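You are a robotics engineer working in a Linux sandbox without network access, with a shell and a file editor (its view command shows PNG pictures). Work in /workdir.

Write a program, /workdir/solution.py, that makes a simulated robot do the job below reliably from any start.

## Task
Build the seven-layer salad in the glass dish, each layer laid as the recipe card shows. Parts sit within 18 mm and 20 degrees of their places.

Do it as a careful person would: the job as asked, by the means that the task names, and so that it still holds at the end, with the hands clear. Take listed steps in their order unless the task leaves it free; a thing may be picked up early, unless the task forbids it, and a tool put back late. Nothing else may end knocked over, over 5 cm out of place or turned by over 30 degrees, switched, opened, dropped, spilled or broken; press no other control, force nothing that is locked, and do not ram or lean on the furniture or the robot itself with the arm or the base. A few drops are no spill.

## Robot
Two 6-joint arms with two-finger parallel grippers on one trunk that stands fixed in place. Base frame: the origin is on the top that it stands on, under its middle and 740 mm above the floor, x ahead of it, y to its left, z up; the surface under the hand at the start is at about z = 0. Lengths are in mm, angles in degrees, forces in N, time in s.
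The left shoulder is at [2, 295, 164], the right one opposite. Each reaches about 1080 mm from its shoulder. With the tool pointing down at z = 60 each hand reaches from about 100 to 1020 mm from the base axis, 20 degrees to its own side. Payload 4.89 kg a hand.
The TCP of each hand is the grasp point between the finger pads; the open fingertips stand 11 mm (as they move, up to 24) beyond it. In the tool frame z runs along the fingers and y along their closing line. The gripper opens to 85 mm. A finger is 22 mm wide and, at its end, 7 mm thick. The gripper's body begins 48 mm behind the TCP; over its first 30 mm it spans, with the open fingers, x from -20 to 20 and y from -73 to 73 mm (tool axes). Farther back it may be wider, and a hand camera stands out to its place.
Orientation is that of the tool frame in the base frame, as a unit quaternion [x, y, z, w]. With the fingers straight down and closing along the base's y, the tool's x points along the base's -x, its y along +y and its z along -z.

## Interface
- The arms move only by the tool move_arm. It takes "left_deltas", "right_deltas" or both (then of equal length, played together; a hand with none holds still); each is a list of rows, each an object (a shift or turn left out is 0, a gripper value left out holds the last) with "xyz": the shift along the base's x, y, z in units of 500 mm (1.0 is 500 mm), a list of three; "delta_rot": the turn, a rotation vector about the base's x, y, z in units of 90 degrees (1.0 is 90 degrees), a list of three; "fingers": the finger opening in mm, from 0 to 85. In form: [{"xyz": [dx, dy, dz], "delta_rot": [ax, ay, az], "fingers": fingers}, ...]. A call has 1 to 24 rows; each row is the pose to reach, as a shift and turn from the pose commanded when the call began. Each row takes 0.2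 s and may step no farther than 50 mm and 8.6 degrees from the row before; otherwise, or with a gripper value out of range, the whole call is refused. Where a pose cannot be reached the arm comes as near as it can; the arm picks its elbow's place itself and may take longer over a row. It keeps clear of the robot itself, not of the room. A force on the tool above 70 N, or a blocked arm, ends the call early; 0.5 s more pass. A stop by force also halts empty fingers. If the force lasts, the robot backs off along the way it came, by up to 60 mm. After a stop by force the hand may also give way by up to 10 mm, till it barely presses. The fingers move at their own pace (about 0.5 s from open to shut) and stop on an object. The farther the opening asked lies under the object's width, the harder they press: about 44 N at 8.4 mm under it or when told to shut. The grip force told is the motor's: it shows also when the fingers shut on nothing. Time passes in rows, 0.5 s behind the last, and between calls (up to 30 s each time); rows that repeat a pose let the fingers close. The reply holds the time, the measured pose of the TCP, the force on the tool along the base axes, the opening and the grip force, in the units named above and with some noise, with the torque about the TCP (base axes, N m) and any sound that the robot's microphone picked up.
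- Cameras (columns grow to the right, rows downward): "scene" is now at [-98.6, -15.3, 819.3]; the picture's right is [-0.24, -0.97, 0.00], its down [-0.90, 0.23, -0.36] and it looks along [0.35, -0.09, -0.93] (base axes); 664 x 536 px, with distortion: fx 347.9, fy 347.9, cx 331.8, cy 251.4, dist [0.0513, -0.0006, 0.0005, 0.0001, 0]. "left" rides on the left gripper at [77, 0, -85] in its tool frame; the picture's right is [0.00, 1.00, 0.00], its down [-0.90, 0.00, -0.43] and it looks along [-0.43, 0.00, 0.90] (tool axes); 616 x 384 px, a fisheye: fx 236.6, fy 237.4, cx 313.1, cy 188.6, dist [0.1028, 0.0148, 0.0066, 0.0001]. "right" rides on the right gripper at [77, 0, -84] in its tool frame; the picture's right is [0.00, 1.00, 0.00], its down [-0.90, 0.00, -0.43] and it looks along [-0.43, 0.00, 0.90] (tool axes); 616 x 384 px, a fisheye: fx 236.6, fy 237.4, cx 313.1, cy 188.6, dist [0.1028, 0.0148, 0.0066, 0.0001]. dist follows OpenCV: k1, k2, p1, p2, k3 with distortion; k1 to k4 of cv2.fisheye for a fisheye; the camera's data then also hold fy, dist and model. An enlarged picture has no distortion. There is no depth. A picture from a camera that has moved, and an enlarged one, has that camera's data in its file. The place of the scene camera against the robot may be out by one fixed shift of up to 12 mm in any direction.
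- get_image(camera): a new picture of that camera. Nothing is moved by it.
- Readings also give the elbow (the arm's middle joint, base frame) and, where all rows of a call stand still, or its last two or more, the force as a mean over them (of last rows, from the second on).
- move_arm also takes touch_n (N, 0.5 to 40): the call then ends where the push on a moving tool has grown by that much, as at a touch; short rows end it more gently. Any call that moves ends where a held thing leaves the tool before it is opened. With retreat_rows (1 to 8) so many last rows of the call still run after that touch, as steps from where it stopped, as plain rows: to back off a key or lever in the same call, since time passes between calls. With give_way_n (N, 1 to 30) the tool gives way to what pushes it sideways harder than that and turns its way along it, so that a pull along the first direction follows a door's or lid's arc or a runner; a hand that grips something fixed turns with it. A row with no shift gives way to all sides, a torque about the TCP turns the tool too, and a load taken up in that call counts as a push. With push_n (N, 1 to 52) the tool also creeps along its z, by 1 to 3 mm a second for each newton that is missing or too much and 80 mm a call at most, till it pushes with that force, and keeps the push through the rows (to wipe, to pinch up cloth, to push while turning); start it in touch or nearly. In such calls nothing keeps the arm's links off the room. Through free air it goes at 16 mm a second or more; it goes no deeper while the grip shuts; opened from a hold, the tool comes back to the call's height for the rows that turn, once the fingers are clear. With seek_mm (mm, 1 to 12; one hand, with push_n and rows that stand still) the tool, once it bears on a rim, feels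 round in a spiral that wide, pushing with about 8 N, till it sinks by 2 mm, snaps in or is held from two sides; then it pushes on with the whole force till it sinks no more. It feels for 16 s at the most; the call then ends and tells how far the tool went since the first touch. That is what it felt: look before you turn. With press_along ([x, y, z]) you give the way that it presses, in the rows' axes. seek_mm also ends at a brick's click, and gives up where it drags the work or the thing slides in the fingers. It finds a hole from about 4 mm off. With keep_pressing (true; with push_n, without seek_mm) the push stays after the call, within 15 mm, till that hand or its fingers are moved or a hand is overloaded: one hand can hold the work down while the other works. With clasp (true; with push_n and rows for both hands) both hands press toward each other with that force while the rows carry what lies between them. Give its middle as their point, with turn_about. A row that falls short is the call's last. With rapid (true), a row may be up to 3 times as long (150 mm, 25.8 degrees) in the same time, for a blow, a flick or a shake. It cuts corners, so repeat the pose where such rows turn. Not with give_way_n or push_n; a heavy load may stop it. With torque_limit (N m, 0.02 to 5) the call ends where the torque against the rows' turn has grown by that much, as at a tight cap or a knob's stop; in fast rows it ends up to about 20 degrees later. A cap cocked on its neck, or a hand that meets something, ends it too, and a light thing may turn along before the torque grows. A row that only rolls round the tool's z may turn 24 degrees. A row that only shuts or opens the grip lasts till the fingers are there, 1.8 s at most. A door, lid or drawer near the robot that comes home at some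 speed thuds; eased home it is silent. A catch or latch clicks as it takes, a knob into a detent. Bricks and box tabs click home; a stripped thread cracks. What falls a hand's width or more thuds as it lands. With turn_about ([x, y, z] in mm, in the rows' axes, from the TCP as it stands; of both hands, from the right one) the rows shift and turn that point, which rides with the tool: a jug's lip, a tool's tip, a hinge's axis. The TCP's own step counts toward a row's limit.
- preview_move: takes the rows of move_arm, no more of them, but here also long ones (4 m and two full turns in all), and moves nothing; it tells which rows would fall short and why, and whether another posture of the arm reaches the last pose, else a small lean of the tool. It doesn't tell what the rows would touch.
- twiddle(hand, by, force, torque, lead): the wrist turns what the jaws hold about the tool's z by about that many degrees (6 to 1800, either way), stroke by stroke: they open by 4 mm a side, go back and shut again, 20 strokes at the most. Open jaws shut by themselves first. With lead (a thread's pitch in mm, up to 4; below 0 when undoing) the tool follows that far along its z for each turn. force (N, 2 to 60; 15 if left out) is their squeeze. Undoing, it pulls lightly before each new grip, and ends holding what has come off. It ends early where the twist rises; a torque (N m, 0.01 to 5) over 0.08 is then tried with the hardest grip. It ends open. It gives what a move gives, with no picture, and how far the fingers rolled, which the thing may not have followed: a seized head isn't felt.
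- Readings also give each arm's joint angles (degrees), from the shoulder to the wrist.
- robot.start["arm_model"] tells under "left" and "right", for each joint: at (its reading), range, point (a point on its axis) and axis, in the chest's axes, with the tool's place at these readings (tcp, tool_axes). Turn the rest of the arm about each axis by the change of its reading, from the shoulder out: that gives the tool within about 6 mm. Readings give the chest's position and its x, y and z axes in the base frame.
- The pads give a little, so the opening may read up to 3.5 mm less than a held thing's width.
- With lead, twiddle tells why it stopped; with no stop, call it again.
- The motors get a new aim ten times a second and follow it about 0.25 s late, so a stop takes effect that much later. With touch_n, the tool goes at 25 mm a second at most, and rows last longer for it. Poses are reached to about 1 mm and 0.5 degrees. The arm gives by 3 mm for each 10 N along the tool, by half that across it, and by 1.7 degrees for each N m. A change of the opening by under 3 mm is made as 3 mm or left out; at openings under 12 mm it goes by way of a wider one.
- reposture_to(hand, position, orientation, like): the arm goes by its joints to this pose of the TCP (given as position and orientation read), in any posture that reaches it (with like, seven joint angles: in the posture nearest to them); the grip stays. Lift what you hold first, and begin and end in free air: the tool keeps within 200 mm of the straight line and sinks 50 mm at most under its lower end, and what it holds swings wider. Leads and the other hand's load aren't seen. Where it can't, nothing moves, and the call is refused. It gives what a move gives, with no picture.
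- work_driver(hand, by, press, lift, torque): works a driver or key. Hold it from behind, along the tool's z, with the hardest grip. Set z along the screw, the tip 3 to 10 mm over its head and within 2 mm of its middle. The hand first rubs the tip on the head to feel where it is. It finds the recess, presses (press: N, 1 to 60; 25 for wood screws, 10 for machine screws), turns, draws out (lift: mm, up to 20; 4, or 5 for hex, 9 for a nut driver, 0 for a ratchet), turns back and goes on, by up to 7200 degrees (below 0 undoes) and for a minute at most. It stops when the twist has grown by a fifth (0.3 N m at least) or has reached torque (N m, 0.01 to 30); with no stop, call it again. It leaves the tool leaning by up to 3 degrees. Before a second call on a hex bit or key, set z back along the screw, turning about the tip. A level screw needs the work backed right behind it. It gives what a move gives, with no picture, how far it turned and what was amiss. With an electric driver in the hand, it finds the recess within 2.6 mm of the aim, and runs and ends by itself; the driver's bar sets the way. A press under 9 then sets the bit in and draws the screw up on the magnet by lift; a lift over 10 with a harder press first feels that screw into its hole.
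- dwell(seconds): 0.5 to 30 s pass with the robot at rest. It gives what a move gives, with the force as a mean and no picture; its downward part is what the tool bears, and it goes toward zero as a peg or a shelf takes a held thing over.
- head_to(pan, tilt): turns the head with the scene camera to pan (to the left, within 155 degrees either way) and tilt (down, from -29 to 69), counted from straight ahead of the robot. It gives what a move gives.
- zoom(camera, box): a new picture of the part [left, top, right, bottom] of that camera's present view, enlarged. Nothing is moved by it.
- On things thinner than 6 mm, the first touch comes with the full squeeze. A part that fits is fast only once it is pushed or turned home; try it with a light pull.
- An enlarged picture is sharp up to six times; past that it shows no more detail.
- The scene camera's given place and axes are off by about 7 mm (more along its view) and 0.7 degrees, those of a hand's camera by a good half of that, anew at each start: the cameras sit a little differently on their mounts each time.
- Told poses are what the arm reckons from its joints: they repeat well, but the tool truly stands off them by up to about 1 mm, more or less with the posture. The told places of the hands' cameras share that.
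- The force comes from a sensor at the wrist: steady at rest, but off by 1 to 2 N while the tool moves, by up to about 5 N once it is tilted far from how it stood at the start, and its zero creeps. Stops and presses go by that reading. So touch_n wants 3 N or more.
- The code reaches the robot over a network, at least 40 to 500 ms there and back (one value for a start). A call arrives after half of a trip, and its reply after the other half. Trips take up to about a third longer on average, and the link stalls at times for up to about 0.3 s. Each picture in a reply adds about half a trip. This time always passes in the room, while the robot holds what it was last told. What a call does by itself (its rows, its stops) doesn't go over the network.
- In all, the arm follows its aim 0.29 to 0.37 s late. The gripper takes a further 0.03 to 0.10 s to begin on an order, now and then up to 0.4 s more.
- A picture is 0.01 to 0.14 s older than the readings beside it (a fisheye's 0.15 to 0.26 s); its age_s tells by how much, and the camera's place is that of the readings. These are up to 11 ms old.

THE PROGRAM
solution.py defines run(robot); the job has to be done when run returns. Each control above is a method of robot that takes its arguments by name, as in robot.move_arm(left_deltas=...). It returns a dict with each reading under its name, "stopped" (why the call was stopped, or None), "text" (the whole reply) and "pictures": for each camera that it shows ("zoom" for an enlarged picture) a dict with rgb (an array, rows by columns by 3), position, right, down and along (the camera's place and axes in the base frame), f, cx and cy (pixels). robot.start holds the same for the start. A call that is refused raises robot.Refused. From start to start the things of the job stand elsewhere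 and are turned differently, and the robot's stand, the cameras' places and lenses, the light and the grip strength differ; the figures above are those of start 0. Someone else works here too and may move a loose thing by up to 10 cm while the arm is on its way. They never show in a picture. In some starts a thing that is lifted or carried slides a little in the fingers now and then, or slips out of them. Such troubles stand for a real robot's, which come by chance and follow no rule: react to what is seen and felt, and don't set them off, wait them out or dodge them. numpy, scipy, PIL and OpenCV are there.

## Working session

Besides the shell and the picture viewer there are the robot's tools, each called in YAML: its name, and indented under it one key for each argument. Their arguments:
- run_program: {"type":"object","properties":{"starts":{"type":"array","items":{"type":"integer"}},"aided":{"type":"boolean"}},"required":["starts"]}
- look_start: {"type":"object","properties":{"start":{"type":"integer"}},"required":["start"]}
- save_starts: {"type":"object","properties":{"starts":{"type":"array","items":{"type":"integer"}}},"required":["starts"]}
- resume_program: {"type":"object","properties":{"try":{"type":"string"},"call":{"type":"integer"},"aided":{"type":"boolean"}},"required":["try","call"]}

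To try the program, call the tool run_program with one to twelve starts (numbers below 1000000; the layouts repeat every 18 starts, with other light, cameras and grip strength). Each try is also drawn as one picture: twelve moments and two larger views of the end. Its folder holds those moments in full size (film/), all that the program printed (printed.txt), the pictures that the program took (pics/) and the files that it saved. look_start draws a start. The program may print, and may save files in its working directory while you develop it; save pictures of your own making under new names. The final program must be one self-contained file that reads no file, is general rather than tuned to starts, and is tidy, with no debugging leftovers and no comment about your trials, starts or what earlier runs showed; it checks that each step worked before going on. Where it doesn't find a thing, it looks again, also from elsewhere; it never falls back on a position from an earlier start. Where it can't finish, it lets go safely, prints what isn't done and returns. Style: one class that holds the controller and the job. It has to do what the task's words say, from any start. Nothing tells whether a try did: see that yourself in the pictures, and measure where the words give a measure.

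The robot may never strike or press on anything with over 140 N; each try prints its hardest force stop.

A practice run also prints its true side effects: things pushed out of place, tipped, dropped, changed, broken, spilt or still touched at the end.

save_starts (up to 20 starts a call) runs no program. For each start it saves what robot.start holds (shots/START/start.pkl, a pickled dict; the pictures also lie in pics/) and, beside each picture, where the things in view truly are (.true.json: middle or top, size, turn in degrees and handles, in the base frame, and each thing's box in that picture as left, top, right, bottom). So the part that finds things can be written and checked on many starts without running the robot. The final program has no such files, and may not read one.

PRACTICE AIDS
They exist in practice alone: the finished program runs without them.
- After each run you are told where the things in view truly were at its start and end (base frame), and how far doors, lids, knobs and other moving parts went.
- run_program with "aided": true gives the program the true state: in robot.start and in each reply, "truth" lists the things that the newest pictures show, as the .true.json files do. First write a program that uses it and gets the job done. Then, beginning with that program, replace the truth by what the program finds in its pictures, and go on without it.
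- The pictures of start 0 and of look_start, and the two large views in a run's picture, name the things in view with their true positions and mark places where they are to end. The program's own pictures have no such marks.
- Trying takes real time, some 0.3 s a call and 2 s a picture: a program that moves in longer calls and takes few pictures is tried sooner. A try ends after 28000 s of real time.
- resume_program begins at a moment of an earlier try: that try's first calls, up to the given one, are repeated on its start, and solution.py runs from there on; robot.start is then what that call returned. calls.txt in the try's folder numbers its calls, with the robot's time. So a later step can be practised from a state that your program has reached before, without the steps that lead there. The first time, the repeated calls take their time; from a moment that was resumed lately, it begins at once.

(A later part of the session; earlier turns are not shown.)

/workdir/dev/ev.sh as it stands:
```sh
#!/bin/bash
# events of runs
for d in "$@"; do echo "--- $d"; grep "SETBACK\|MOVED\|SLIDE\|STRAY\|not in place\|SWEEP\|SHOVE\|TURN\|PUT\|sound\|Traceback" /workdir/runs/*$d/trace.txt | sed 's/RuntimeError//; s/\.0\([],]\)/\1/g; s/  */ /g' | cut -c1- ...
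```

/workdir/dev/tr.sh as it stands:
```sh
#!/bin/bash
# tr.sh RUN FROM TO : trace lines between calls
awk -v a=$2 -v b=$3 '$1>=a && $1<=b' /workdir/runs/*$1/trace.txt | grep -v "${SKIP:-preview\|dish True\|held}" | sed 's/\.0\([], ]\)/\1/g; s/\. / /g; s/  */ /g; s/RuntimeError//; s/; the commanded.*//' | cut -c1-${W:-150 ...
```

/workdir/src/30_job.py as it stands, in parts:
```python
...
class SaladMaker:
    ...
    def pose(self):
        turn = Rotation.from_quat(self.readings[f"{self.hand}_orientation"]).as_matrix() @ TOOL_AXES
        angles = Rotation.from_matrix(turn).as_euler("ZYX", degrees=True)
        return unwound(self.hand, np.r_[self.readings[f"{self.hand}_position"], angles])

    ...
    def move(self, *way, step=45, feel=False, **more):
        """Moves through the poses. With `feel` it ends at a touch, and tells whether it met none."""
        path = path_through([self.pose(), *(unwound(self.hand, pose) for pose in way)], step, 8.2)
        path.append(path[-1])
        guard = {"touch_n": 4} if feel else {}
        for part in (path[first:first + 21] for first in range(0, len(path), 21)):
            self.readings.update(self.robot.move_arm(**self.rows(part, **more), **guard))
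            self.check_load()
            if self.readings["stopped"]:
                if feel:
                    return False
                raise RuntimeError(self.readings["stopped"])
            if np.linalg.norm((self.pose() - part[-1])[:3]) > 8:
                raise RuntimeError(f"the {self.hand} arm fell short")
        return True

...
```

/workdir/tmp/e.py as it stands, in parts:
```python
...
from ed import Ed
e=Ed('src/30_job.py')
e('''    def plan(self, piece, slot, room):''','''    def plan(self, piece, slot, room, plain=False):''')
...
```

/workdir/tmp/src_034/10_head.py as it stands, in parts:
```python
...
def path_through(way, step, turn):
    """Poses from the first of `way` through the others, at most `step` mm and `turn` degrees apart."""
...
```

```bash
cd /workdir && python3 - <<'E'
p='src/30_job.py'; s=open(p).read()
old="""        for part in (path[first:first + 21] for first in range(0, len(path), 21)):
            self.readings.update"""
new="""        for first in range(0, len(path), 21):
            part = path_through([self.pose(), path[first]], 45, 8.4) + path[first + 1:first + 21]
            self.readings.update"""
assert old in s
open(p,'w').write(s.replace(old,new))
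E
dev/mk.sh; cd dev; ./ev.sh 020_start1034; ./tr.sh 020_start1034 250 420 | head -80; ls ../runs/020_start1034 ../runs/020_start1034/film
```

```text
1467 solution.py
--- 020_start1034
 195 314 SLIDE celery stick [ 0.1 0.3 -21.5] -> [ 1.1 0.4 -25.6] tilt 15 w 18.7 tcp [246.2 -9.6 94.6]
 211 335 SETBACK ('the celery does not go down into the dish')
 212 337 SLIDE celery stick [ 0.8 0.4 -25. ] -> [ 74.2 35.1 -115.1] tilt 0 w 15.2 tcp [282.6 135.9 127.8]
 214 339 SETBACK ('the celery slipped out')
 217 342 not in place [19.2 37. 1.4] ERR [ 2.4 -0.5 23.9] yaw 1.6 tilt 36/0
 217 342 STRAY at [266.4 56.5 35.9 21.6 14.6 -33. ] ERR [ 2.4 -0.5 23.9] yaw 1.6 tilt 36/0
 239 380 not in place [16.3 36.5 1.8] ERR [-0.6 -1.7 6.6] yaw 1.5 tilt 5/0
 239 380 SHOVE False celery [263.4 55.3 18.6 21.5] by [0. 0. 0. 0.] ERR [-0.6 -1.7 6.6] yaw 1.5 tilt 5/0
 239 380 SETBACK ('the right hand has no free grip on the celery')
 245 391 not in place [16.8 35.9 2.4] ERR [ 0. -2.1 8.5] yaw 2.0 tilt 8/0
 245 391 SETBACK ('the right hand has no free grip on the celery')
 255 415 SETBACK ('the two views of the celery do not agree')
 261 422 SETBACK ('the two views of the celery do not agree')
 271 441 SETBACK ('the two views of the celery do not agree')
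 277 448 SETBACK ('the two views of the celery do not agree')
 287 468 not in place [14.7 32.9 4.5] ERR [-0.9 -5.6 1.6] yaw 4.2 tilt 9/0
 287 468 SHOVE False celery [263.1 51.4 13.6 24.2] by [0. 0. 0. 0.] ERR [-0.9 -5.6 1.6] yaw 4.2 tilt 9/0
 287 468 SETBACK ('the left hand has no free grip on the celery')
 293 478 not in place [18.1 38.7 0.3] ERR [ 0.4 1. 13.4] yaw -0.1 tilt 44/0
 293 478 SETBACK ('the left hand has no free grip on the celery')
 339 543 STRAY at [264.4 58. 25.4 19.9 -1.3 -44.3] ERR [ 0.4 1. 13.4] yaw -0.1 tilt 44/0
 345 550 SETBACK ('the two views of the celery do not agree')
 351 556 SETBACK ('the two views of the celery do not agree')
 361 576 not in place [14.9 32. 4.7] ERR [-1.1 -6. 1.7] yaw 4.3 tilt 10/0
 361 576 SETBACK ('the left hand has no free grip on the celery')
 367 585 not in place [18.5 34.6 1.3] ERR [ 1.3 -2.3 6.6] yaw 0.9 tilt 2/0
 367 585 SHOVE False celery [265.3 54.7 18.6 20.9] by [0. 0. 0. 0.] ERR [ 1.3 -2.3 6.6] yaw 0.9 tilt 2/0
 367 585 SETBACK ('the left hand has no free grip on the celery')
 377 608 SETBACK ('the two views of the celery do not agree')
 255 415 SETBACK ('the two views of the celery do not agree')
 255 415 == celery left [270.5 66.6 -10.5 16.5 -10.9 0 ]
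 261 422 SETBACK ('the two views of the celery do not agree')
 265 435 == celery right [277.6 66.1 -5 21.5 5.9 0 ]
 271 441 SETBACK ('the two views of the celery do not agree')
 271 441 == celery right [277 70.6 -14.3 20.3 3.3 0 ]
 277 448 SETBACK ('the two views of the celery do not agree')
 281 461 == celery left [279.8 69.7 -11.5 21.8 9.5 0 ]
 287 468 inspect True at [263.1 51.4 13.6 24.2 -9.4 0 ] ERR [-0.9 -5.6 1.6] yaw 4.2 tilt 9/0
 287 468 not in place [14.7 32.9 4.5] ERR [-0.9 -5.6 1.6] yaw 4.2 tilt 9/0
 287 468 plan4 none 0.7s
 287 468 SHOVE False celery [263.1 51.4 13.6 24.2] by [0 0 0 0.] ERR [-0.9 -5.6 1.6] yaw 4.2 tilt 9/0
 287 468 plan1.5 none 0.7s
 287 468 plan0 none 0.7s
 287 468 SETBACK ('the left hand has no free grip on the celery')
 287 468 == celery left [263.1 51.4 13.6 24.2 -9.4 0 ]
 293 478 inspect True at [264.4 58 25.4 19.9 -1.3 -44.3] ERR [ 0.4 1 13.4] yaw -0.1 tilt 44/0
 293 478 not in place [18.1 38.7 0.3] ERR [ 0.4 1 13.4] yaw -0.1 tilt 44/0
 293 478 plan4 none 1.0s
 293 478 plan1.5 none 1.0s
 293 478 plan0 none 1.0s
 293 478 SETBACK ('the left hand has no free grip on the celery')
 297 494 == celery right [272.5 419.3 16.5 -80.1 -9 -1.6]
 303 501 inspect True at [270.5 420.1 16.4 -80.4 -9 -1.5] ERR [-1.5 1.1 -0.6] yaw -0.4 tilt 9/9
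 316 501 plan4 [270.6 423.2 38.1 99.2 -3 1.5] hold [ -4.2 -0 -21.5 180 -12 0 ] open 41 0.4s
 321 518 fingers 14.0-> 19.5 25.6 [0.9, 0.7, 0.2] z 38.5
 334 538 fingers 25.5-> 25.4 0.1 [0.8, -0.1, 0.1] z 75.8
 339 543 laid [ -2.9 -17.4 -179.8] ERR [-2.3 0.5 0 ] yaw -0.2 tilt 0/0
 339 543 STRAY at [264.4 58 25.4 19.9 -1.3 -44.3] ERR [ 0.4 1 13.4] yaw -0.1 tilt 44/0
 339 543 == celery right [264.4 58 25.4 19.9 -1.3 -44.3]
 345 550 SETBACK ('the two views of the celery do not agree')
 345 550 == celery right [258.5 64.2 -15.1 21 4.7 0 ]
 351 556 SETBACK ('the two views of the celery do not agree')
 355 569 == celery left [278.5 68.9 -10.6 20.5 4 0 ]
 361 576 inspect True at [262.9 51 13.7 24.3 -9.6 0 ] ERR [-1.1 -6 1.7] yaw 4.3 tilt 10/0
 361 576 not in place [14.9 32 4.7] ERR [-1.1 -6 1.7] yaw 4.3 tilt 10/0
 361 576 plan4 none 0.8s
 361 576 plan1.5 none 0.8s
 361 576 plan0 none 0.8s
 361 576 SETBACK ('the left hand has no free grip on the celery')
 361 576 == celery left [262.9 51 13.7 24.3 -9.6 0 ]
 367 585 inspect True at [265.3 54.7 18.6 20.9 2.2 0 ] ERR [ 1.3 -2.3 6.6] yaw 0.9 tilt 2/0
 367 585 not in place [18.5 34.6 1.3] ERR [ 1.3 -2.3 6.6] yaw 0.9 tilt 2/0
 367 585 plan4 none 0.8s
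 367 585 SHOVE False celery [265.3 54.7 18.6 20.9] by [0 0 0 0.] ERR [ 1.3 -2.3 6.6] yaw 0.9 tilt 2/0
 367 585 plan1.5 none 0.8s
 367 585 plan0 none 0.8s
 367 585 SETBACK ('the left hand has no free grip on the celery')
 371 602 == celery right [265.3 54.7 18.6 20.9 2.2 0 ]
 377 608 SETBACK ('the two views of the celery do not agree')
../runs/020_start1034:
calls.txt
film
film.png
log.pkl
pics
printed.txt
solution.py
trace.txt

../runs/020_start1034/film:
00_0s.png
01_16s.png
02_64s.png
03_89s.png
04_113s.png
05_143s.png
06_204s.png
07_255s.png
08_317s.png
09_394s.png
10_541s.png
11_617s.png
```

run_program:
  starts: [1130,1131,1132,1133,1134,1135,1136,1137,1138,1139,1140,1141]
  aided: true

```text
start 1130: the program ran to its end; ended at 643 s after 548 calls; force stops 0; side effects: none; picture: runs/042_start1130/film.png
truly, at the start (base frame, mm): glass dish middle [237.0, -38.0, 40.0], turned -86.0 degrees; iceberg slab middle [392.0, 275.0, 21.0], turned 26.0 degrees; cauliflower slice middle [335.0, 128.0, 18.0], turned -70.0 degrees; cauliflower slice middle [241.0, 135.0, 18.0], turned 48.0 degrees; onion slice middle [339.0, -187.0, 17.0], turned -163.0 degrees; onion slice middle [175.0, -216.0, 17.0], turned -177.0 degrees; celery stick middle [183.0, 304.0, 18.0], turned 91.0 degrees; celery stick middle [223.0, 262.0, 18.0], turned -89.0 degrees; pea pod middle [181.0, -284.0, 18.0], turned -75.0 degrees; pea pod middle [196.0, -350.0, 18.0], turned -88.0 degrees; pea pod middle [226.0, -432.0, 18.0], turned -167.0 degrees; cheddar slice middle [352.0, -313.0, 16.0], turned 72.0 degrees; bacon rasher middle [275.0, -355.0, 16.0], turned -89.0 degrees; bacon rasher middle [-33.0, 135.0, 4.0], turned 118.0 degrees; recipe card middle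 [519.0, -58.0, 133.0], turned -90.0 degrees; prep board middle [269.0, -310.0, 6.0], turned -90.0 degrees
truly, at the end (base frame, mm): glass dish middle [237.0, -38.0, 40.0], turned -86.0 degrees; iceberg slab middle [237.0, -41.0, 16.0], turned -86.0 degrees; cauliflower slice middle [234.0, -3.0, 32.0], turned -87.0 degrees; cauliflower slice middle [239.0, -75.0, 32.0], turned -87.0 degrees; celery stick middle [219.0, -41.0, 53.0], turned 94.0 degrees; celery stick middle [254.0, -36.0, 53.0], turned -86.0 degrees; pea pod middle [232.0, 3.0, 64.0], turned -86.0 degrees; pea pod middle [241.0, -79.0, 64.0], turned -86.0 degrees; cheddar slice middle [234.0, -40.0, 74.0], turned 94.0 degrees; bacon rasher middle [254.0, -36.0, 82.0], turned -86.0 degrees; bacon rasher middle [219.0, -40.0, 82.0], turned 94.0 degrees
Setback: the lettuce is no longer where it was seen.
Setback: the celery slipped out.

start 1131: the program ran to its end; ended at 723 s after 547 calls; force stops 0; side effects: none; picture: runs/042_start1131/film.png
truly, at the start (base frame, mm): glass dish middle [260.0, -48.0, 40.0], turned 0.0 degrees; iceberg slab middle [388.0, 312.0, 21.0], turned -12.0 degrees; cauliflower slice middle [301.0, 83.0, 18.0], turned 48.0 degrees; cauliflower slice middle [391.0, 192.0, 15.0], turned -129.0 degrees; onion slice middle [338.0, -194.0, 17.0], turned -116.0 degrees; onion slice middle [245.0, -239.0, 17.0], turned 9.0 degrees; celery stick middle [230.0, 348.0, 6.0], turned 1.0 degrees; celery stick middle [219.0, 233.0, 18.0], turned -89.0 degrees; pea pod middle [202.0, -310.0, 18.0], turned -90.0 degrees; pea pod middle [208.0, -364.0, 18.0], turned -82.0 degrees; pea pod middle [204.0, -429.0, 18.0], turned -50.0 degrees;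 cheddar slice middle [361.0, -353.0, 16.0], turned -85.0 degrees; bacon rasher middle [292.0, -429.0, 16.0], turned 104.0 degrees; bacon rasher middle [124.0, 245.0, 12.0], turned -18.0 degrees; recipe card middle [547.0, -32.0, 133.0], turned -89.0 degrees; prep board middle [276.0, -317.0, 6.0], turned -84.0 degrees
truly, at the end (base frame, mm): glass dish middle [260.0, -48.0, 40.0], turned 0.0 degrees; iceberg slab middle [261.0, -48.0, 16.0], turned 0.0 degrees; cauliflower slice middle [224.0, -48.0, 32.0], turned -2.0 degrees; cauliflower slice middle [297.0, -49.0, 32.0], turned -2.0 degrees; onion slice middle [225.0, -50.0, 42.0], turned -116.0 degrees; celery stick middle [258.0, -31.0, 53.0], turned 0.0 degrees; celery stick middle [263.0, -67.0, 53.0], turned 0.0 degrees; pea pod middle [217.0, -49.0, 64.0], turned 0.0 degrees; pea pod middle [301.0, -49.0, 64.0], turned 0.0 degrees; pea pod middle [262.0, -50.0, 64.0], turned 0.0 degrees; cheddar slice middle [262.0, -49.0, 74.0], turned 0.0 degrees; bacon rasher middle [259.0, -31.0, 82.0], turned -180.0 degrees; bacon rasher middle [262.0, -66.0, 82.0], turned 0.0 degrees
Setback: the cauliflower does not go down into the dish.
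Setback: the cauliflower is no longer where it was seen.

start 1132: the program ran to its end; ended at 779 s after 523 calls; force stops 0; side effects: none; picture: runs/042_start1132/film.png
truly, at the start (base frame, mm): glass dish middle [236.0, -106.0, 40.0], turned -88.0 degrees; iceberg slab middle [401.0, 215.0, 22.0], turned -89.0 degrees; cauliflower slice middle [376.0, 45.0, 18.0], turned -169.0 degrees; cauliflower slice middle [267.0, 78.0, 18.0], turned -125.0 degrees; onion slice middle [356.0, -236.0, 17.0], turned 88.0 degrees; onion slice middle [275.0, -276.0, 17.0], turned 56.0 degrees; celery stick middle [328.0, 218.0, 18.0], turned -91.0 degrees; celery stick middle [273.0, 212.0, 18.0], turned -89.0 degrees; pea pod middle [260.0, -343.0, 18.0], turned 102.0 degrees; pea pod middle [323.0, -527.0, 6.0], turned 83.0 degrees; pea pod middle [226.0, -474.0, 18.0], turned 83.0 degrees; cheddar slice middle [441.0, -480.0, 15.0], turned 1.0 degrees; bacon rasher middle [325.0, -405.0, 16.0], turned -89.0 degrees; bacon rasher middle [120.0, 204.0, 4.0], turned 150.0 degrees; recipe card middle [566.0, -32.0, 133.0], turned -87.0 degrees; prep board middle [319.0, 170.0, 6.0], turned -90.0 degrees
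truly, at the end (base frame, mm): glass dish middle [236.0, -106.0, 40.0], turned -88.0 degrees; iceberg slab middle [236.0, -107.0, 16.0], turned -88.0 degrees; cauliflower slice middle [238.0, -143.0, 32.0], turned -90.0 degrees; cauliflower slice middle [235.0, -72.0, 32.0], turned -88.0 degrees; onion slice middle [234.0, -70.0, 42.0], turned 89.0 degrees; onion slice middle [236.0, -142.0, 42.0], turned 58.0 degrees; celery stick middle [218.0, -108.0, 53.0], turned -88.0 degrees; celery stick middle [254.0, -106.0, 53.0], turned -88.0 degrees; pea pod middle [238.0, -149.0, 64.0], turned -88.0 degrees; pea pod middle [236.0, -105.0, 64.0], turned -88.0 degrees; cheddar slice middle [236.0, -104.0, 74.0], turned -89.0 degrees; bacon rasher middle [218.0, -106.0, 82.0], turned -89.0 degrees; bacon rasher middle [255.0, -105.0, 82.0], turned 92.0 degrees
Setback: the pea pod cannot be brought to the dish.

start 1133: the program ran to its end; ended at 785 s after 574 calls; force stops 0; side effects: none; picture: runs/042_start1133/film.png
truly, at the start (base frame, mm): glass dish middle [281.0, 115.0, 40.0], turned -90.0 degrees; iceberg slab middle [411.0, 480.0, 22.0], turned 64.0 degrees; cauliflower slice middle [354.0, 280.0, 18.0], turned -106.0 degrees; cauliflower slice middle [237.0, 289.0, 18.0], turned 164.0 degrees; onion slice middle [395.0, -91.0, 17.0], turned -95.0 degrees; onion slice middle [311.0, -97.0, 17.0], turned 63.0 degrees; celery stick middle [323.0, 418.0, 18.0], turned -88.0 degrees; celery stick middle [253.0, 409.0, 18.0], turned -91.0 degrees; pea pod middle [251.0, -157.0, 18.0], turned -101.0 degrees; pea pod middle [248.0, -297.0, 18.0], turned -37.0 degrees; pea pod middle [320.0, -15.0, 6.0], turned -94.0 degrees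; cheddar slice middle [437.0, -236.0, 15.0], turned -13.0 degrees; bacon rasher middle [324.0, -223.0, 16.0], turned -94.0 degrees; bacon rasher middle [182.0, 474.0, 4.0], turned 94.0 degrees; recipe card middle [595.0, 89.0, 133.0], turned -90.0 degrees; prep board middle [317.0, 369.0, 6.0], turned -87.0 degrees
truly, at the end (base frame, mm): glass dish middle [280.0, 115.0, 40.0], turned -90.0 degrees; iceberg slab middle [280.0, 114.0, 16.0], turned 89.0 degrees; cauliflower slice middle [281.0, 151.0, 32.0], turned -92.0 degrees; cauliflower slice middle [281.0, 78.0, 32.0], turned -92.0 degrees; celery stick middle [263.0, 116.0, 53.0], turned -90.0 degrees; celery stick middle [300.0, 114.0, 53.0], turned -90.0 degrees; pea pod middle [281.0, 72.0, 64.0], turned -90.0 degrees; cheddar slice middle [278.0, 116.0, 74.0], turned -90.0 degrees; bacon rasher middle [264.0, 115.0, 82.0], turned -90.0 degrees; bacon rasher middle [300.0, 113.0, 82.0], turned -90.0 degrees
Setback: the pea pod is no longer where it was seen.
Setback: the right hand has no free grip on the bacon.

start 1134: the program ran to its end; ended at 710 s after 456 calls; force stops 0; side effects: none; picture: runs/042_start1134/film.png
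truly, at the start (base frame, mm): glass dish middle [295.0, -99.0, 40.0], turned 160.0 degrees; iceberg slab middle [421.0, 281.0, 22.0], turned -70.0 degrees; cauliflower slice middle [370.0, 52.0, 18.0], turned 67.0 degrees; cauliflower slice middle [271.0, 56.0, 18.0], turned -111.0 degrees; onion slice middle [422.0, -232.0, 17.0], turned 1.0 degrees; onion slice middle [261.0, -249.0, 17.0], turned 60.0 degrees; celery stick middle [315.0, 193.0, 18.0], turned -91.0 degrees; celery stick middle [274.0, 277.0, 18.0], turned -89.0 degrees; pea pod middle [401.0, -441.0, 18.0], turned 177.0 degrees; pea pod middle [236.0, -374.0, 18.0], turned -57.0 degrees; pea pod middle [244.0, -458.0, 18.0], turned -80.0 degrees; cheddar slice middle [416.0, -329.0, 16.0], turned 160.0 degrees; bacon rasher middle [323.0, -410.0, 16.0], turned -89.0 degrees; bacon rasher middle [167.0, 154.0, 12.0], turned -172.0 degrees; recipe card middle [587.0, -51.0, 133.0], turned -94.0 degrees; prep board middle [318.0, -365.0, 6.0], turned -90.0 degrees
truly, at the end (base frame, mm): glass dish middle [295.0, -99.0, 40.0], turned 160.0 degrees; iceberg slab middle [295.0, -99.0, 16.0], turned -20.0 degrees; cauliflower slice middle [263.0, -87.0, 32.0], turned -21.0 degrees; onion slice middle [329.0, -111.0, 42.0], turned 11.0 degrees; onion slice middle [262.0, -87.0, 42.0], turned 40.0 degrees; celery stick middle [289.0, -116.0, 53.0], turned -20.0 degrees; celery stick middle [302.0, -82.0, 53.0], turned -20.0 degrees; pea pod middle [257.0, -84.0, 64.0], turned -20.0 degrees; pea pod middle [336.0, -114.0, 64.0], turned -20.0 degrees; pea pod middle [296.0, -100.0, 64.0], turned -20.0 degrees; cheddar slice middle [296.0, -99.0, 74.0], turned 160.0 degrees; bacon rasher middle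 [302.0, -82.0, 82.0], turned -19.0 degrees; bacon rasher middle [289.0, -116.0, 82.0], turned 161.0 degrees

start 1135: the program ran to its end; ended at 616 s after 495 calls; force stops 0; side effects: none; picture: runs/042_start1135/film.png
truly, at the start (base frame, mm): glass dish middle [230.0, 125.0, 40.0], turned -29.0 degrees; iceberg slab middle [405.0, 488.0, 21.0], turned 85.0 degrees; cauliflower slice middle [368.0, 291.0, 18.0], turned -98.0 degrees; cauliflower slice middle [304.0, 387.0, 18.0], turned 90.0 degrees; onion slice middle [395.0, -123.0, 17.0], turned -36.0 degrees; onion slice middle [264.0, -47.0, 17.0], turned -106.0 degrees; celery stick middle [306.0, 507.0, 18.0], turned -84.0 degrees; celery stick middle [242.0, 453.0, 18.0], turned -84.0 degrees; pea pod middle [299.0, -116.0, 18.0], turned -73.0 degrees; pea pod middle [243.0, -146.0, 18.0], turned -179.0 degrees; pea pod middle [245.0, -248.0, 18.0], turned -80.0 degrees; cheddar slice middle [359.0, -227.0, 16.0], turned -171.0 degrees; bacon rasher middle [318.0, -303.0, 12.0], turned 172.0 degrees; bacon rasher middle [162.0, 287.0, 13.0], turned 5.0 degrees; recipe card middle [569.0, 130.0, 133.0], turned -96.0 degrees; prep board middle [318.0, -154.0, 6.0], turned -90.0 degrees
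truly, at the end (base frame, mm): glass dish middle [230.0, 125.0, 40.0], turned -29.0 degrees; iceberg slab middle [230.0, 126.0, 16.0], turned 150.0 degrees; cauliflower slice middle [200.0, 143.0, 32.0], turned -31.0 degrees; cauliflower slice middle [261.0, 108.0, 32.0], turned -31.0 degrees; onion slice middle [261.0, 108.0, 42.0], turned -66.0 degrees; celery stick middle [220.0, 111.0, 53.0], turned -29.0 degrees; celery stick middle [239.0, 143.0, 53.0], turned -29.0 degrees; pea pod middle [266.0, 104.0, 64.0], turned -30.0 degrees; cheddar slice middle [230.0, 126.0, 74.0], turned 150.0 degrees; bacon rasher middle [221.0, 109.0, 82.0], turned 150.0 degrees; bacon rasher middle [239.0, 141.0, 82.0], turned -29.0 degrees
Setback: the pea pod is no longer where it was seen.
Setback: the cheddar is not held as planned.

start 1136: the program ran to its end; ended at 624 s after 456 calls; force stops 0; side effects: none; picture: runs/042_start1136/film.png
truly, at the start (base frame, mm): glass dish middle [342.0, 22.0, 40.0], turned -176.0 degrees; iceberg slab middle [431.0, 341.0, 22.0], turned 51.0 degrees; cauliflower slice middle [383.0, 153.0, 18.0], turned -34.0 degrees; cauliflower slice middle [246.0, 135.0, 18.0], turned 13.0 degrees; onion slice middle [402.0, -127.0, 17.0], turned -160.0 degrees; onion slice middle [309.0, -136.0, 17.0], turned -21.0 degrees; celery stick middle [323.0, 314.0, 18.0], turned -90.0 degrees; celery stick middle [269.0, 306.0, 18.0], turned -88.0 degrees; pea pod middle [239.0, -250.0, 18.0], turned -92.0 degrees; pea pod middle [242.0, -304.0, 18.0], turned -84.0 degrees; pea pod middle [246.0, -357.0, 18.0], turned -76.0 degrees; cheddar slice middle [432.0, -280.0, 15.0], turned -76.0 degrees; bacon rasher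 middle [332.0, -403.0, 15.0], turned -87.0 degrees; bacon rasher middle [101.0, 133.0, 4.0], turned -149.0 degrees; recipe card middle [587.0, -10.0, 133.0], turned -90.0 degrees; prep board middle [312.0, -259.0, 6.0], turned -86.0 degrees
truly, at the end (base frame, mm): glass dish middle [342.0, 22.0, 40.0], turned -177.0 degrees; iceberg slab middle [342.0, 23.0, 16.0], turned 2.0 degrees; cauliflower slice middle [307.0, 20.0, 32.0], turned 2.0 degrees; cauliflower slice middle [378.0, 24.0, 32.0], turned 4.0 degrees; onion slice middle [380.0, 29.0, 42.0], turned -164.0 degrees; onion slice middle [305.0, 21.0, 42.0], turned -17.0 degrees; celery stick middle [342.0, 4.0, 53.0], turned -177.0 degrees; celery stick middle [341.0, 41.0, 53.0], turned -176.0 degrees; pea pod middle [301.0, 20.0, 64.0], turned 3.0 degrees; pea pod middle [384.0, 25.0, 64.0], turned 4.0 degrees; pea pod middle [343.0, 22.0, 64.0], turned 4.0 degrees; cheddar slice middle [343.0, 22.0, 74.0], turned 3.0 degrees; bacon rasher middle [341.0, 41.0, 82.0], turned -177.0 degrees; bacon rasher middle [343.0, 5.0, 82.0], turned -177.0 degrees

start 1137: the program ran to its end; ended at 695 s after 470 calls; force stops 0; side effects: none; picture: runs/042_start1137/film.png
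truly, at the start (base frame, mm): glass dish middle [289.0, 5.0, 40.0], turned -90.0 degrees; iceberg slab middle [437.0, 331.0, 22.0], turned -32.0 degrees; cauliflower slice middle [384.0, 150.0, 18.0], turned 159.0 degrees; cauliflower slice middle [289.0, 153.0, 18.0], turned -161.0 degrees; onion slice middle [441.0, -191.0, 14.0], turned -78.0 degrees; onion slice middle [330.0, -154.0, 17.0], turned 65.0 degrees; celery stick middle [328.0, 318.0, 18.0], turned -91.0 degrees; celery stick middle [273.0, 312.0, 18.0], turned -89.0 degrees; pea pod middle [226.0, -389.0, 18.0], turned 71.0 degrees; pea pod middle [245.0, -297.0, 18.0], turned -89.0 degrees; pea pod middle [270.0, -219.0, 18.0], turned -3.0 degrees; cheddar slice middle [437.0, -322.0, 15.0], turned -112.0 degrees; bacon rasher middle [324.0, -304.0, 16.0], turned -90.0 degrees; bacon rasher middle [89.0, 158.0, 4.0], turned 105.0 degrees; recipe card middle [593.0, -11.0, 133.0], turned -92.0 degrees; prep board middle [319.0, 270.0, 6.0], turned -90.0 degrees
truly, at the end (base frame, mm): glass dish middle [289.0, 5.0, 40.0], turned -90.0 degrees; iceberg slab middle [289.0, 5.0, 16.0], turned -91.0 degrees; cauliflower slice middle [289.0, 40.0, 32.0], turned -92.0 degrees; cauliflower slice middle [288.0, -31.0, 32.0], turned -89.0 degrees; celery stick middle [271.0, 5.0, 53.0], turned -90.0 degrees; celery stick middle [307.0, 4.0, 53.0], turned -90.0 degrees; pea pod middle [290.0, 5.0, 64.0], turned -90.0 degrees; pea pod middle [290.0, -38.0, 64.0], turned -90.0 degrees; pea pod middle [289.0, 46.0, 64.0], turned -90.0 degrees; cheddar slice middle [289.0, 4.0, 74.0], turned -90.0 degrees; bacon rasher middle [271.0, 4.0, 82.0], turned -90.0 degrees; bacon rasher middle [307.0, 5.0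, 82.0], turned 90.0 degrees
Setback: the bacon is no longer where it was seen.

start 1138: the program ran to its end; ended at 608 s after 499 calls; force stops 0; side effects: none; picture: runs/042_start1138/film.png
truly, at the start (base frame, mm): glass dish middle [174.0, -84.0, 40.0], turned 1.0 degrees; iceberg slab middle [355.0, 306.0, 21.0], turned 147.0 degrees; cauliflower slice middle [313.0, 80.0, 18.0], turned 156.0 degrees; cauliflower slice middle [198.0, 82.0, 18.0], turned -52.0 degrees; onion slice middle [373.0, -252.0, 17.0], turned -122.0 degrees; onion slice middle [247.0, -214.0, 13.0], turned -18.0 degrees; celery stick middle [253.0, 235.0, 18.0], turned -81.0 degrees; celery stick middle [200.0, 220.0, 18.0], turned -79.0 degrees; pea pod middle [191.0, -349.0, 18.0], turned -97.0 degrees; pea pod middle [218.0, -429.0, 18.0], turned 20.0 degrees; pea pod middle [238.0, -504.0, 18.0], turned 63.0 degrees; cheddar slice middle [352.0, -377.0, 16.0], turned -118.0 degrees; bacon rasher middle [269.0, -410.0, 16.0], turned -90.0 degrees; bacon rasher middle [76.0, 209.0, 4.0], turned 110.0 degrees; recipe card middle [537.0, -70.0, 133.0], turned -86.0 degrees
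truly, at the end (base frame, mm): glass dish middle [174.0, -84.0, 40.0], turned 1.0 degrees; iceberg slab middle [175.0, -84.0, 16.0], turned -179.0 degrees; cauliflower slice middle [210.0, -83.0, 32.0], turned 0.0 degrees; cauliflower slice middle [139.0, -84.0, 32.0], turned 0.0 degrees; onion slice middle [209.0, -83.0, 42.0], turned -121.0 degrees; celery stick middle [172.0, -101.0, 53.0], turned 1.0 degrees; celery stick middle [173.0, -66.0, 53.0], turned 1.0 degrees; pea pod middle [132.0, -86.0, 64.0], turned 1.0 degrees; pea pod middle [174.0, -83.0, 64.0], turned 2.0 degrees; cheddar slice middle [171.0, -86.0, 74.0], turned -179.0 degrees; bacon rasher middle [174.0, -65.0, 82.0], turned -178.0 degrees; bacon rasher middle [173.0, -102.0, 82.0], turned -179.0 degrees
Setback: the lettuce is no longer where it was seen.

start 1139: the program ran to its end; ended at 569 s after 453 calls; force stops 0; side effects: none; picture: runs/042_start1139/film.png
truly, at the start (base frame, mm): glass dish middle [292.0, -61.0, 40.0], turned 15.0 degrees; iceberg slab middle [438.0, 307.0, 22.0], turned 82.0 degrees; cauliflower slice middle [429.0, 73.0, 18.0], turned 50.0 degrees; cauliflower slice middle [241.0, 93.0, 18.0], turned -104.0 degrees; onion slice middle [402.0, -239.0, 17.0], turned -67.0 degrees; onion slice middle [266.0, -278.0, 17.0], turned 141.0 degrees; celery stick middle [351.0, 118.0, 18.0], turned -94.0 degrees; celery stick middle [266.0, 229.0, 18.0], turned 75.0 degrees; pea pod middle [256.0, -345.0, 18.0], turned -102.0 degrees; pea pod middle [416.0, -378.0, 18.0], turned 15.0 degrees; pea pod middle [262.0, -483.0, 18.0], turned -8.0 degrees; cheddar slice middle [419.0, -490.0, 16.0], turned 145.0 degrees; bacon rasher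 middle [329.0, -411.0, 16.0], turned -95.0 degrees; bacon rasher middle [49.0, 250.0, 4.0], turned -52.0 degrees; recipe card middle [594.0, -39.0, 133.0], turned -92.0 degrees; prep board middle [327.0, -366.0, 6.0], turned -96.0 degrees
truly, at the end (base frame, mm): glass dish middle [292.0, -61.0, 40.0], turned 15.0 degrees; iceberg slab middle [291.0, -61.0, 16.0], turned 15.0 degrees; cauliflower slice middle [257.0, -70.0, 32.0], turned 14.0 degrees; onion slice middle [326.0, -51.0, 42.0], turned -52.0 degrees; onion slice middle [256.0, -70.0, 42.0], turned 156.0 degrees; celery stick middle [296.0, -78.0, 53.0], turned -165.0 degrees; celery stick middle [287.0, -44.0, 53.0], turned 15.0 degrees; pea pod middle [332.0, -50.0, 64.0], turned 16.0 degrees; pea pod middle [252.0, -73.0, 64.0], turned 16.0 degrees; pea pod middle [292.0, -61.0, 64.0], turned 16.0 degrees; cheddar slice middle [292.0, -62.0, 74.0], turned -164.0 degrees; bacon rasher middle [288.0, -44.0, 82.0], turned -164.0 degrees; bacon rasher middle [296.0, -79.0, 82.0], turned 16.0 degrees

start 1140: the program ran to its end; ended at 686 s after 459 calls; force stops 0; side effects: none; picture: runs/042_start1140/film.png
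truly, at the start (base frame, mm): glass dish middle [234.0, -50.0, 40.0], turned -97.0 degrees; iceberg slab middle [353.0, 335.0, 22.0], turned -99.0 degrees; cauliflower slice middle [348.0, 200.0, 18.0], turned 170.0 degrees; cauliflower slice middle [202.0, 158.0, 18.0], turned -133.0 degrees; onion slice middle [374.0, -225.0, 17.0], turned 128.0 degrees; onion slice middle [177.0, -251.0, 17.0], turned -56.0 degrees; celery stick middle [283.0, 288.0, 18.0], turned -99.0 degrees; celery stick middle [189.0, 296.0, 18.0], turned -133.0 degrees; pea pod middle [373.0, -295.0, 18.0], turned -96.0 degrees; pea pod middle [198.0, -351.0, 18.0], turned -87.0 degrees; pea pod middle [243.0, -450.0, 18.0], turned 82.0 degrees; cheddar slice middle [373.0, -410.0, 16.0], turned 78.0 degrees; bacon rasher middle [287.0, -272.0, 16.0], turned 88.0 degrees; bacon rasher middle [80.0, 142.0, 10.0], turned -171.0 degrees; recipe card middle [539.0, -17.0, 133.0], turned -90.0 degrees; prep board middle [267.0, 241.0, 6.0], turned -98.0 degrees
truly, at the end (base frame, mm): glass dish middle [234.0, -50.0, 40.0], turned -97.0 degrees; iceberg slab middle [234.0, -50.0, 16.0], turned -97.0 degrees; cauliflower slice middle [238.0, -14.0, 32.0], turned -98.0 degrees; cauliflower slice middle [230.0, -87.0, 32.0], turned -98.0 degrees; onion slice middle [228.0, -85.0, 42.0], turned 122.0 degrees; onion slice middle [238.0, -13.0, 42.0], turned -63.0 degrees; celery stick middle [252.0, -52.0, 53.0], turned -97.0 degrees; celery stick middle [216.0, -49.0, 53.0], turned -97.0 degrees; pea pod middle [240.0, -8.0, 64.0], turned -97.0 degrees; pea pod middle [228.0, -91.0, 64.0], turned -97.0 degrees; pea pod middle [234.0, -50.0, 64.0], turned -97.0 degrees; cheddar slice middle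 [232.0, -51.0, 74.0], turned 83.0 degrees; bacon rasher middle [252.0, -51.0, 82.0], turned 83.0 degrees; bacon rasher middle [216.0, -48.0, 82.0], turned -97.0 degrees

start 1141: the program ran to its end; ended at 803 s after 1096 calls; force stops 0; side effects: none; picture: runs/042_start1141/film.png
truly, at the start (base frame, mm): glass dish middle [259.0, -26.0, 40.0], turned -10.0 degrees; iceberg slab middle [427.0, 229.0, 22.0], turned -67.0 degrees; cauliflower slice middle [414.0, 93.0, 18.0], turned 77.0 degrees; cauliflower slice middle [285.0, 136.0, 18.0], turned 10.0 degrees; onion slice middle [399.0, -187.0, 17.0], turned 141.0 degrees; onion slice middle [225.0, -207.0, 17.0], turned 97.0 degrees; celery stick middle [338.0, 257.0, 18.0], turned -91.0 degrees; celery stick middle [270.0, 333.0, 18.0], turned -107.0 degrees; pea pod middle [246.0, -296.0, 18.0], turned -96.0 degrees; pea pod middle [263.0, -347.0, 18.0], turned -76.0 degrees; pea pod middle [322.0, -231.0, 18.0], turned 179.0 degrees; cheddar slice middle [399.0, -355.0, 16.0], turned -91.0 degrees; bacon rasher middle [272.0, -460.0, 12.0], turned 7.0 degrees; bacon rasher middle [177.0, 287.0, 11.0], turned 45.0 degrees; recipe card middle [594.0, -45.0, 133.0], turned -90.0 degrees; prep board middle [319.0, -310.0, 6.0], turned -90.0 degrees
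truly, at the end (base frame, mm): glass dish middle [259.0, -26.0, 40.0], turned -10.0 degrees; iceberg slab middle [259.0, -26.0, 16.0], turned -10.0 degrees; cauliflower slice middle [295.0, -32.0, 32.0], turned -12.0 degrees; cauliflower slice middle [223.0, -19.0, 32.0], turned -11.0 degrees; onion slice middle [294.0, -33.0, 42.0], turned 131.0 degrees; onion slice middle [223.0, -19.0, 42.0], turned 87.0 degrees; celery stick middle [256.0, -44.0, 53.0], turned -10.0 degrees; celery stick middle [260.0, -8.0, 53.0], turned 170.0 degrees; pea pod middle [301.0, -33.0, 64.0], turned -10.0 degrees; pea pod middle [259.0, -26.0, 64.0], turned -10.0 degrees; pea pod middle [218.0, -18.0, 64.0], turned -10.0 degrees; cheddar slice middle [259.0, -26.0, 74.0], turned -10.0 degrees; bacon rasher middle [256.0, -43.0, 82.0], turned -10.0 degrees; bacon rasher middle [261.0, -8.0, 82.0], turned -10.0 degrees
Setback: the bacon is no longer where it was seen.
Setback: the right arm fell short.
```

```bash
cd /workdir/dev && python3 fin.py '042*'; ./ev.sh 042_start1131 042_start1135 042_start1141 042_start1130; ./tr.sh 042_start1141 420 1100 | tail -50
```

```text
042_start1130 548
042_start1131 547
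042_start1132 523 pea 0:[0, -1, 180]
042_start1133 574
042_start1134 456
042_start1135 495
042_start1136 456
042_start1137 470
042_start1138 499
042_start1139 453
042_start1140 459
042_start1141 1096
--- 042_start1131
 128 177 SETBACK ('the cauliflower does not go down into the dish')
 129 177 PUT DOWN [299.6 220. 39.4 180. -12. 0. ]
 159 226 MOVED cauliflower slice [300, 220, 18] -1.0 0 -> [316, 168, 18] -1.0 0 tcp [273.9 270.5 135.3] -> [299.1 218.5 80.4]
 161 226 SETBACK ('the cauliflower is no longer where it was seen')
 161 228 MOVED cauliflower slice [326, 133, 18] -1.0 0 -> [328, 127, 18] -1.0 0 tcp [299.1 218.5 80.4] -> [298.9 218.6 155.7]
 306 417 MOVED celery stick [230, 348, 6] 1.0 0 -> [229, 375, 6] 2.0 0 tcp [230. 346.6 33.9] -> [228.4 374.6 33.7]
 308 418 SHOVE True celery [229.5 346.9 6. 1.8] by [-0.9 28. 0. 0. ] ERR [-0.3 -0.1 0. ] yaw -0.2 tilt 0/0
--- 042_start1135
 270 348 MOVED pea pod [299, -116, 18] -73.0 0 -> [333, -145, 18] -76.0 0 tcp [309. -61.2 134.6] -> [ 300.1 -116.7 84. ]
 272 348 SETBACK ('the pea pod is no longer where it was seen')
 272 350 MOVED pea pod [342, -152, 18] -77.0 0 -> [353, -162, 18] -78.0 0 tcp [ 300.1 -116.7 84. ] -> [ 300.2 -116.8 159.2]
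 387 486 SETBACK ('the cheddar is not held as planned')
 388 486 PUT DOWN [330. 340. 37. 0. 0. 0.]
--- 042_start1141
 396 528 MOVED bacon rasher [177, 287, 11] 45.0 8 -> [137, 319, 4] 54.0 0 tcp [141.4 288.3 135.3] -> [168.1 287.6 76.8]
 398 528 SETBACK ('the bacon is no longer where it was seen')
 634 591 SETBACK ('the right arm fell short')
 866 692 MOVED bacon rasher [137, 319, 4] 54.0 0 -> [128, 308, 4] 54.0 0 tcp [144.1 314.8 32.4] -> [135.4 303.2 32.2]
 868 694 SHOVE True bacon [136.2 320.2 4. 53.7] by [ -8.9 -12.1 0. 0. ] ERR [-0.7 0.1 0. ] yaw -0.3 tilt 0/0
1059 752 MOVED bacon rasher [128, 307, 4] 54.0 0 -> [119, 295, 4] 54.0 0 tcp [131.6 306.8 32.5] -> [121.8 294.6 32.3]
1061 754 SHOVE True bacon [128. 308.6 4. 53.5] by [ -8.9 -12.1 0. 0. ] ERR [0.1 1.6 0. ] yaw -0.5 tilt 0/0
--- 042_start1130
 31 50 MOVED iceberg slab [392, 275, 21] 26.0 9 -> [458, 288, 10] 28.0 0 tcp [347.9 307.3 134.6] -> [403.1 274.7 86.3]
 33 50 SETBACK ('the lettuce is no longer where it was seen')
 227 306 SLIDE celery stick [ 1. 0.4 -21.4] -> [ -1.4 1.9 -116.9] tilt 0 w 8.4 tcp [222.9 262.1 134.9]
 230 308 SETBACK ('the celery slipped out')
 469 537 plan4 none 2.6s
 634 591 move: None ['right hand out of reach, approached as far as the arm can: row 1 (row 1: joint 3 at its end (1 is at the shoulder); short by 4 m
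 634 591 SETBACK ('the right arm fell short')
 634 591 == bacon right [ 277.1 -462.6 13 7.1 -5.9 19.7]
 640 599 inspect True at [ 272.9 -459.2 12.6 6.3 -3.1 29.1] ERR [0.9 0.8 0.6] yaw -0.7 tilt 29/26
 641 599 plan4 [ 273 -471.4 34.4 6.3 -3.1 29.1] hold [ 0 -0 -24.9 -0 0 0 ] open 32 0.1s
 646 608 fingers 23.1-> 22.9 0 [0.4, -2.3, -0.4] z 34.1
 647 610 fingers 18.3-> 20 6.8 [0.4, -2.8, -0.4] z 34.2
 660 627 fingers 25.5-> 25.5 0.1 [0.1, -0.2, 0.4] z 108.0
 665 632 laid [ 0.1 -17.5 -0.4] ERR [-0.2 0.2 0 ] yaw -0.4 tilt 0/0
 665 632 == bacon right [137 319.6 4 53.8 0 -0 ]
 671 639 inspect True at [136.2 320.2 4 53.7 0 -0 ] ERR [-0.8 1.2 0 ] yaw -0.3 tilt 0/0
 735 639 plan4 none 2.2s
 866 689 move: stopped in row 11 (right hand): the force on the tool changed by as much as was asked
 866 692 MOVED bacon rasher [137, 319, 4] 54 0 -> [128, 308, 4] 54 0 tcp [144.1 314.8 32.4] -> [135.4 303.2 32.2]
 868 694 SHOVE True bacon [136.2 320.2 4 53.7] by [ -8.9 -12.1 0 0 ] ERR [-0.7 0.1 0 ] yaw -0.3 tilt 0/0
 869 696 == bacon right [127.3 308.1 4 53.7 0 0 ]
 875 703 inspect True at [128 308.6 4 53.5 0 -0 ] ERR [-0 0.6 0 ] yaw -0.5 tilt 0/0
 955 703 plan4 none 2.1s
1059 750 move: stopped in row 11 (right hand): the force on the tool changed by as much as was asked
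1059 752 MOVED bacon rasher [128, 307, 4] 54 0 -> [119, 295, 4] 54 0 tcp [131.6 306.8 32.5] -> [121.8 294.6 32.3]
1061 754 SHOVE True bacon [128 308.6 4 53.5] by [ -8.9 -12.1 0 0 ] ERR [0.1 1.6 0 ] yaw -0.5 tilt 0/0
1062 756 == bacon right [119.1 296.6 4 53.5 0 0 ]
1068 763 inspect True at [118.5 295.5 4 53.3 0 -0 ] ERR [-0.5 0.5 0 ] yaw -0.7 tilt 0/0
1069 763 plan4 [110.1 284.3 25.9 53.3 0 0 ] hold [ 14 0 -21.9 0 0 0 ] open 40 0.1s
1074 773 fingers 23.1-> 22.9 0.1 [-0.1, -0.2, 0.2] z 26.8
1075 774 fingers 18.3-> 20 7.8 [-0.1, -0.2, 0.3] z 26.9
1088 791 fingers 25.5-> 25.5 0 [0.2, -0.1, 0.5] z 104.7
1093 796 laid [ 0.4 -17.3 -0.4] ERR [0.1 0.3 0 ] yaw -0.3 tilt 0/0
1093 796 laid [-0.2 18.7 -0.1] ERR [0.6 0.8 0 ] yaw -0 tilt 0/0
```

View /workdir/runs/042_start1134/film.png

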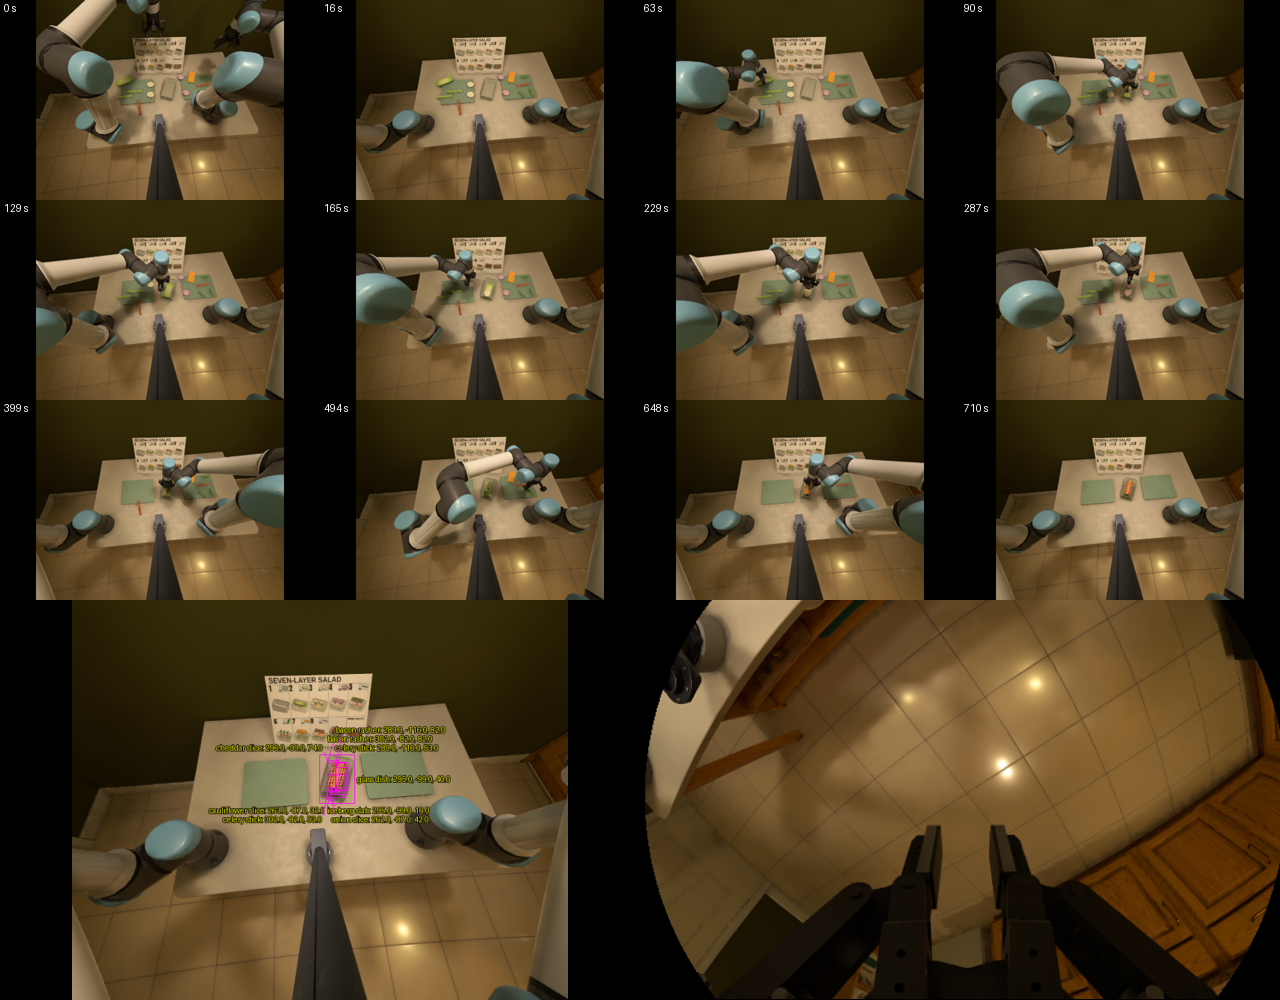

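```bash
cd /workdir && ls runs/042_start1134/pics | head -30; ls shots/0 shots/0/pics; cat shots/0/pics/*scene*.true.json | head -c 1500
```

```text
000_left.json
000_left.png
000_right.json
000_right.png
000_scene.json
000_scene.png
008_scene.json
008_scene.png
009_zoom.json
009_zoom.png
010_zoom.json
010_zoom.png
011_zoom.json
011_zoom.png
012_zoom.json
012_zoom.png
013_zoom.json
013_zoom.png
014_zoom.json
014_zoom.png
019_left.json
019_left.png
023_left.json
023_left.png
026_left.json
026_left.png
030_left.json
030_left.png
034_left.json
034_left.png
shots/0:
pics
start.pkl

shots/0/pics:
000_left.json
000_left.png
000_left.true.json
000_right.json
000_right.png
000_right.true.json
000_scene.json
000_scene.png
000_scene.true.json
{"time_s": 0.0, "things": [{"name": "glass dish", "centre": [295.0, -99.0, 40.0], "size": [182.0, 112.0, 80.0], "yaw": 160.0, "tilt": 0, "foot_top_z": [0.0, 80.0], "box": [299, 177, 351, 256]}, {"name": "iceberg slab", "centre": [421.0, 281.0, 22.0], "size": [145.0, 58.0, 20.0], "yaw": -70.0, "tilt": 0, "foot_top_z": [12.0, 32.0], "box": [141, 190, 200, 231]}, {"name": "cauliflower slice", "centre": [370.0, 52.0, 18.0], "size": [61.0, 55.0, 12.0], "yaw": 67.0, "tilt": 0, "foot_top_z": [12.0, 24.0], "box": [252, 199, 276, 219]}, {"name": "cauliflower slice", "centre": [271.0, 56.0, 18.0], "size": [61.0, 55.0, 12.0], "yaw": -111.0, "tilt": 0, "foot_top_z": [12.0, 24.0], "box": [256, 232, 281, 254]}, {"name": "onion slice", "centre": [422.0, -232.0, 17.0], "size": [57.0, 55.0, 9.0], "yaw": 1.0, "tilt": 0, "foot_top_z": [12.0, 21.0], "box": [352, 161, 372, 180]}, {"name": "onion slice", "centre": [261.0, -249.0, 17.0], "size": [57.0, 55.0, 9.0], "yaw": 60.0, "tilt": 0, "foot_top_z": [12.0, 21.0], "box": [374, 210, 396, 231]}, {"name": "celery stick",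 "centre": [315.0, 193.0, 18.0], "size": [132.0, 21.0, 12.0], "yaw": -91.0, "tilt": 0, "foot_top_z": [12.0, 24.0], "box": [184, 231, 239, 249]}, {"name": "celery stick", "centre": [274.0, 277.0, 18.0], "size": [132.0, 21.0, 12.0], "yaw": -89.0, "tilt": 0, "foot_top_z": [12.0, 24.0], "box": [150, 252, 208, 273]}, {"name": "pea pod", "centre": [401.0, -441.0, 18.0], "size": [16.0, 70.0, 11.0], "yaw": 177.0, "tilt": 0, "foot_top_z": [12.
```

```bash
cd /workdir && python3 - <<'E'
import cv2, numpy as np, glob
ims=[]
for s in (1134,1135,1136,1139,1140,1141):
    im=cv2.imread(f'runs/042_start{s}/pics/013_zoom.png'); print(im.shape)
    ims.append(cv2.resize(im,(640,int(640*im.shape[0]/im.shape[1])))[:420])
cv2.imwrite('tmp/a.png',np.vstack([np.hstack(ims[:3]),np.hstack(ims[3:])]))
ims=[cv2.imread(f'runs/042_start1134/pics/{n}_left.png') for n in ('019','023','026','030')]
cv2.imwrite('tmp/b.png',np.vstack([np.hstack(ims[:2]),np.hstack(ims[2:])]))
E
```

```text
(536, 664, 3)
(536, 664, 3)
(536, 664, 3)[ WARN:0@0.088] global loadsave.cpp:275 findDecoder imread_('runs/042_start1139/pics/013_zoom.png'): can't open/read file: check file path/integrity
Traceback (most recent call last):
  File "<stdin>", line 4, in <module>
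AttributeError: 'NoneType' object has no attribute 'shape'
```

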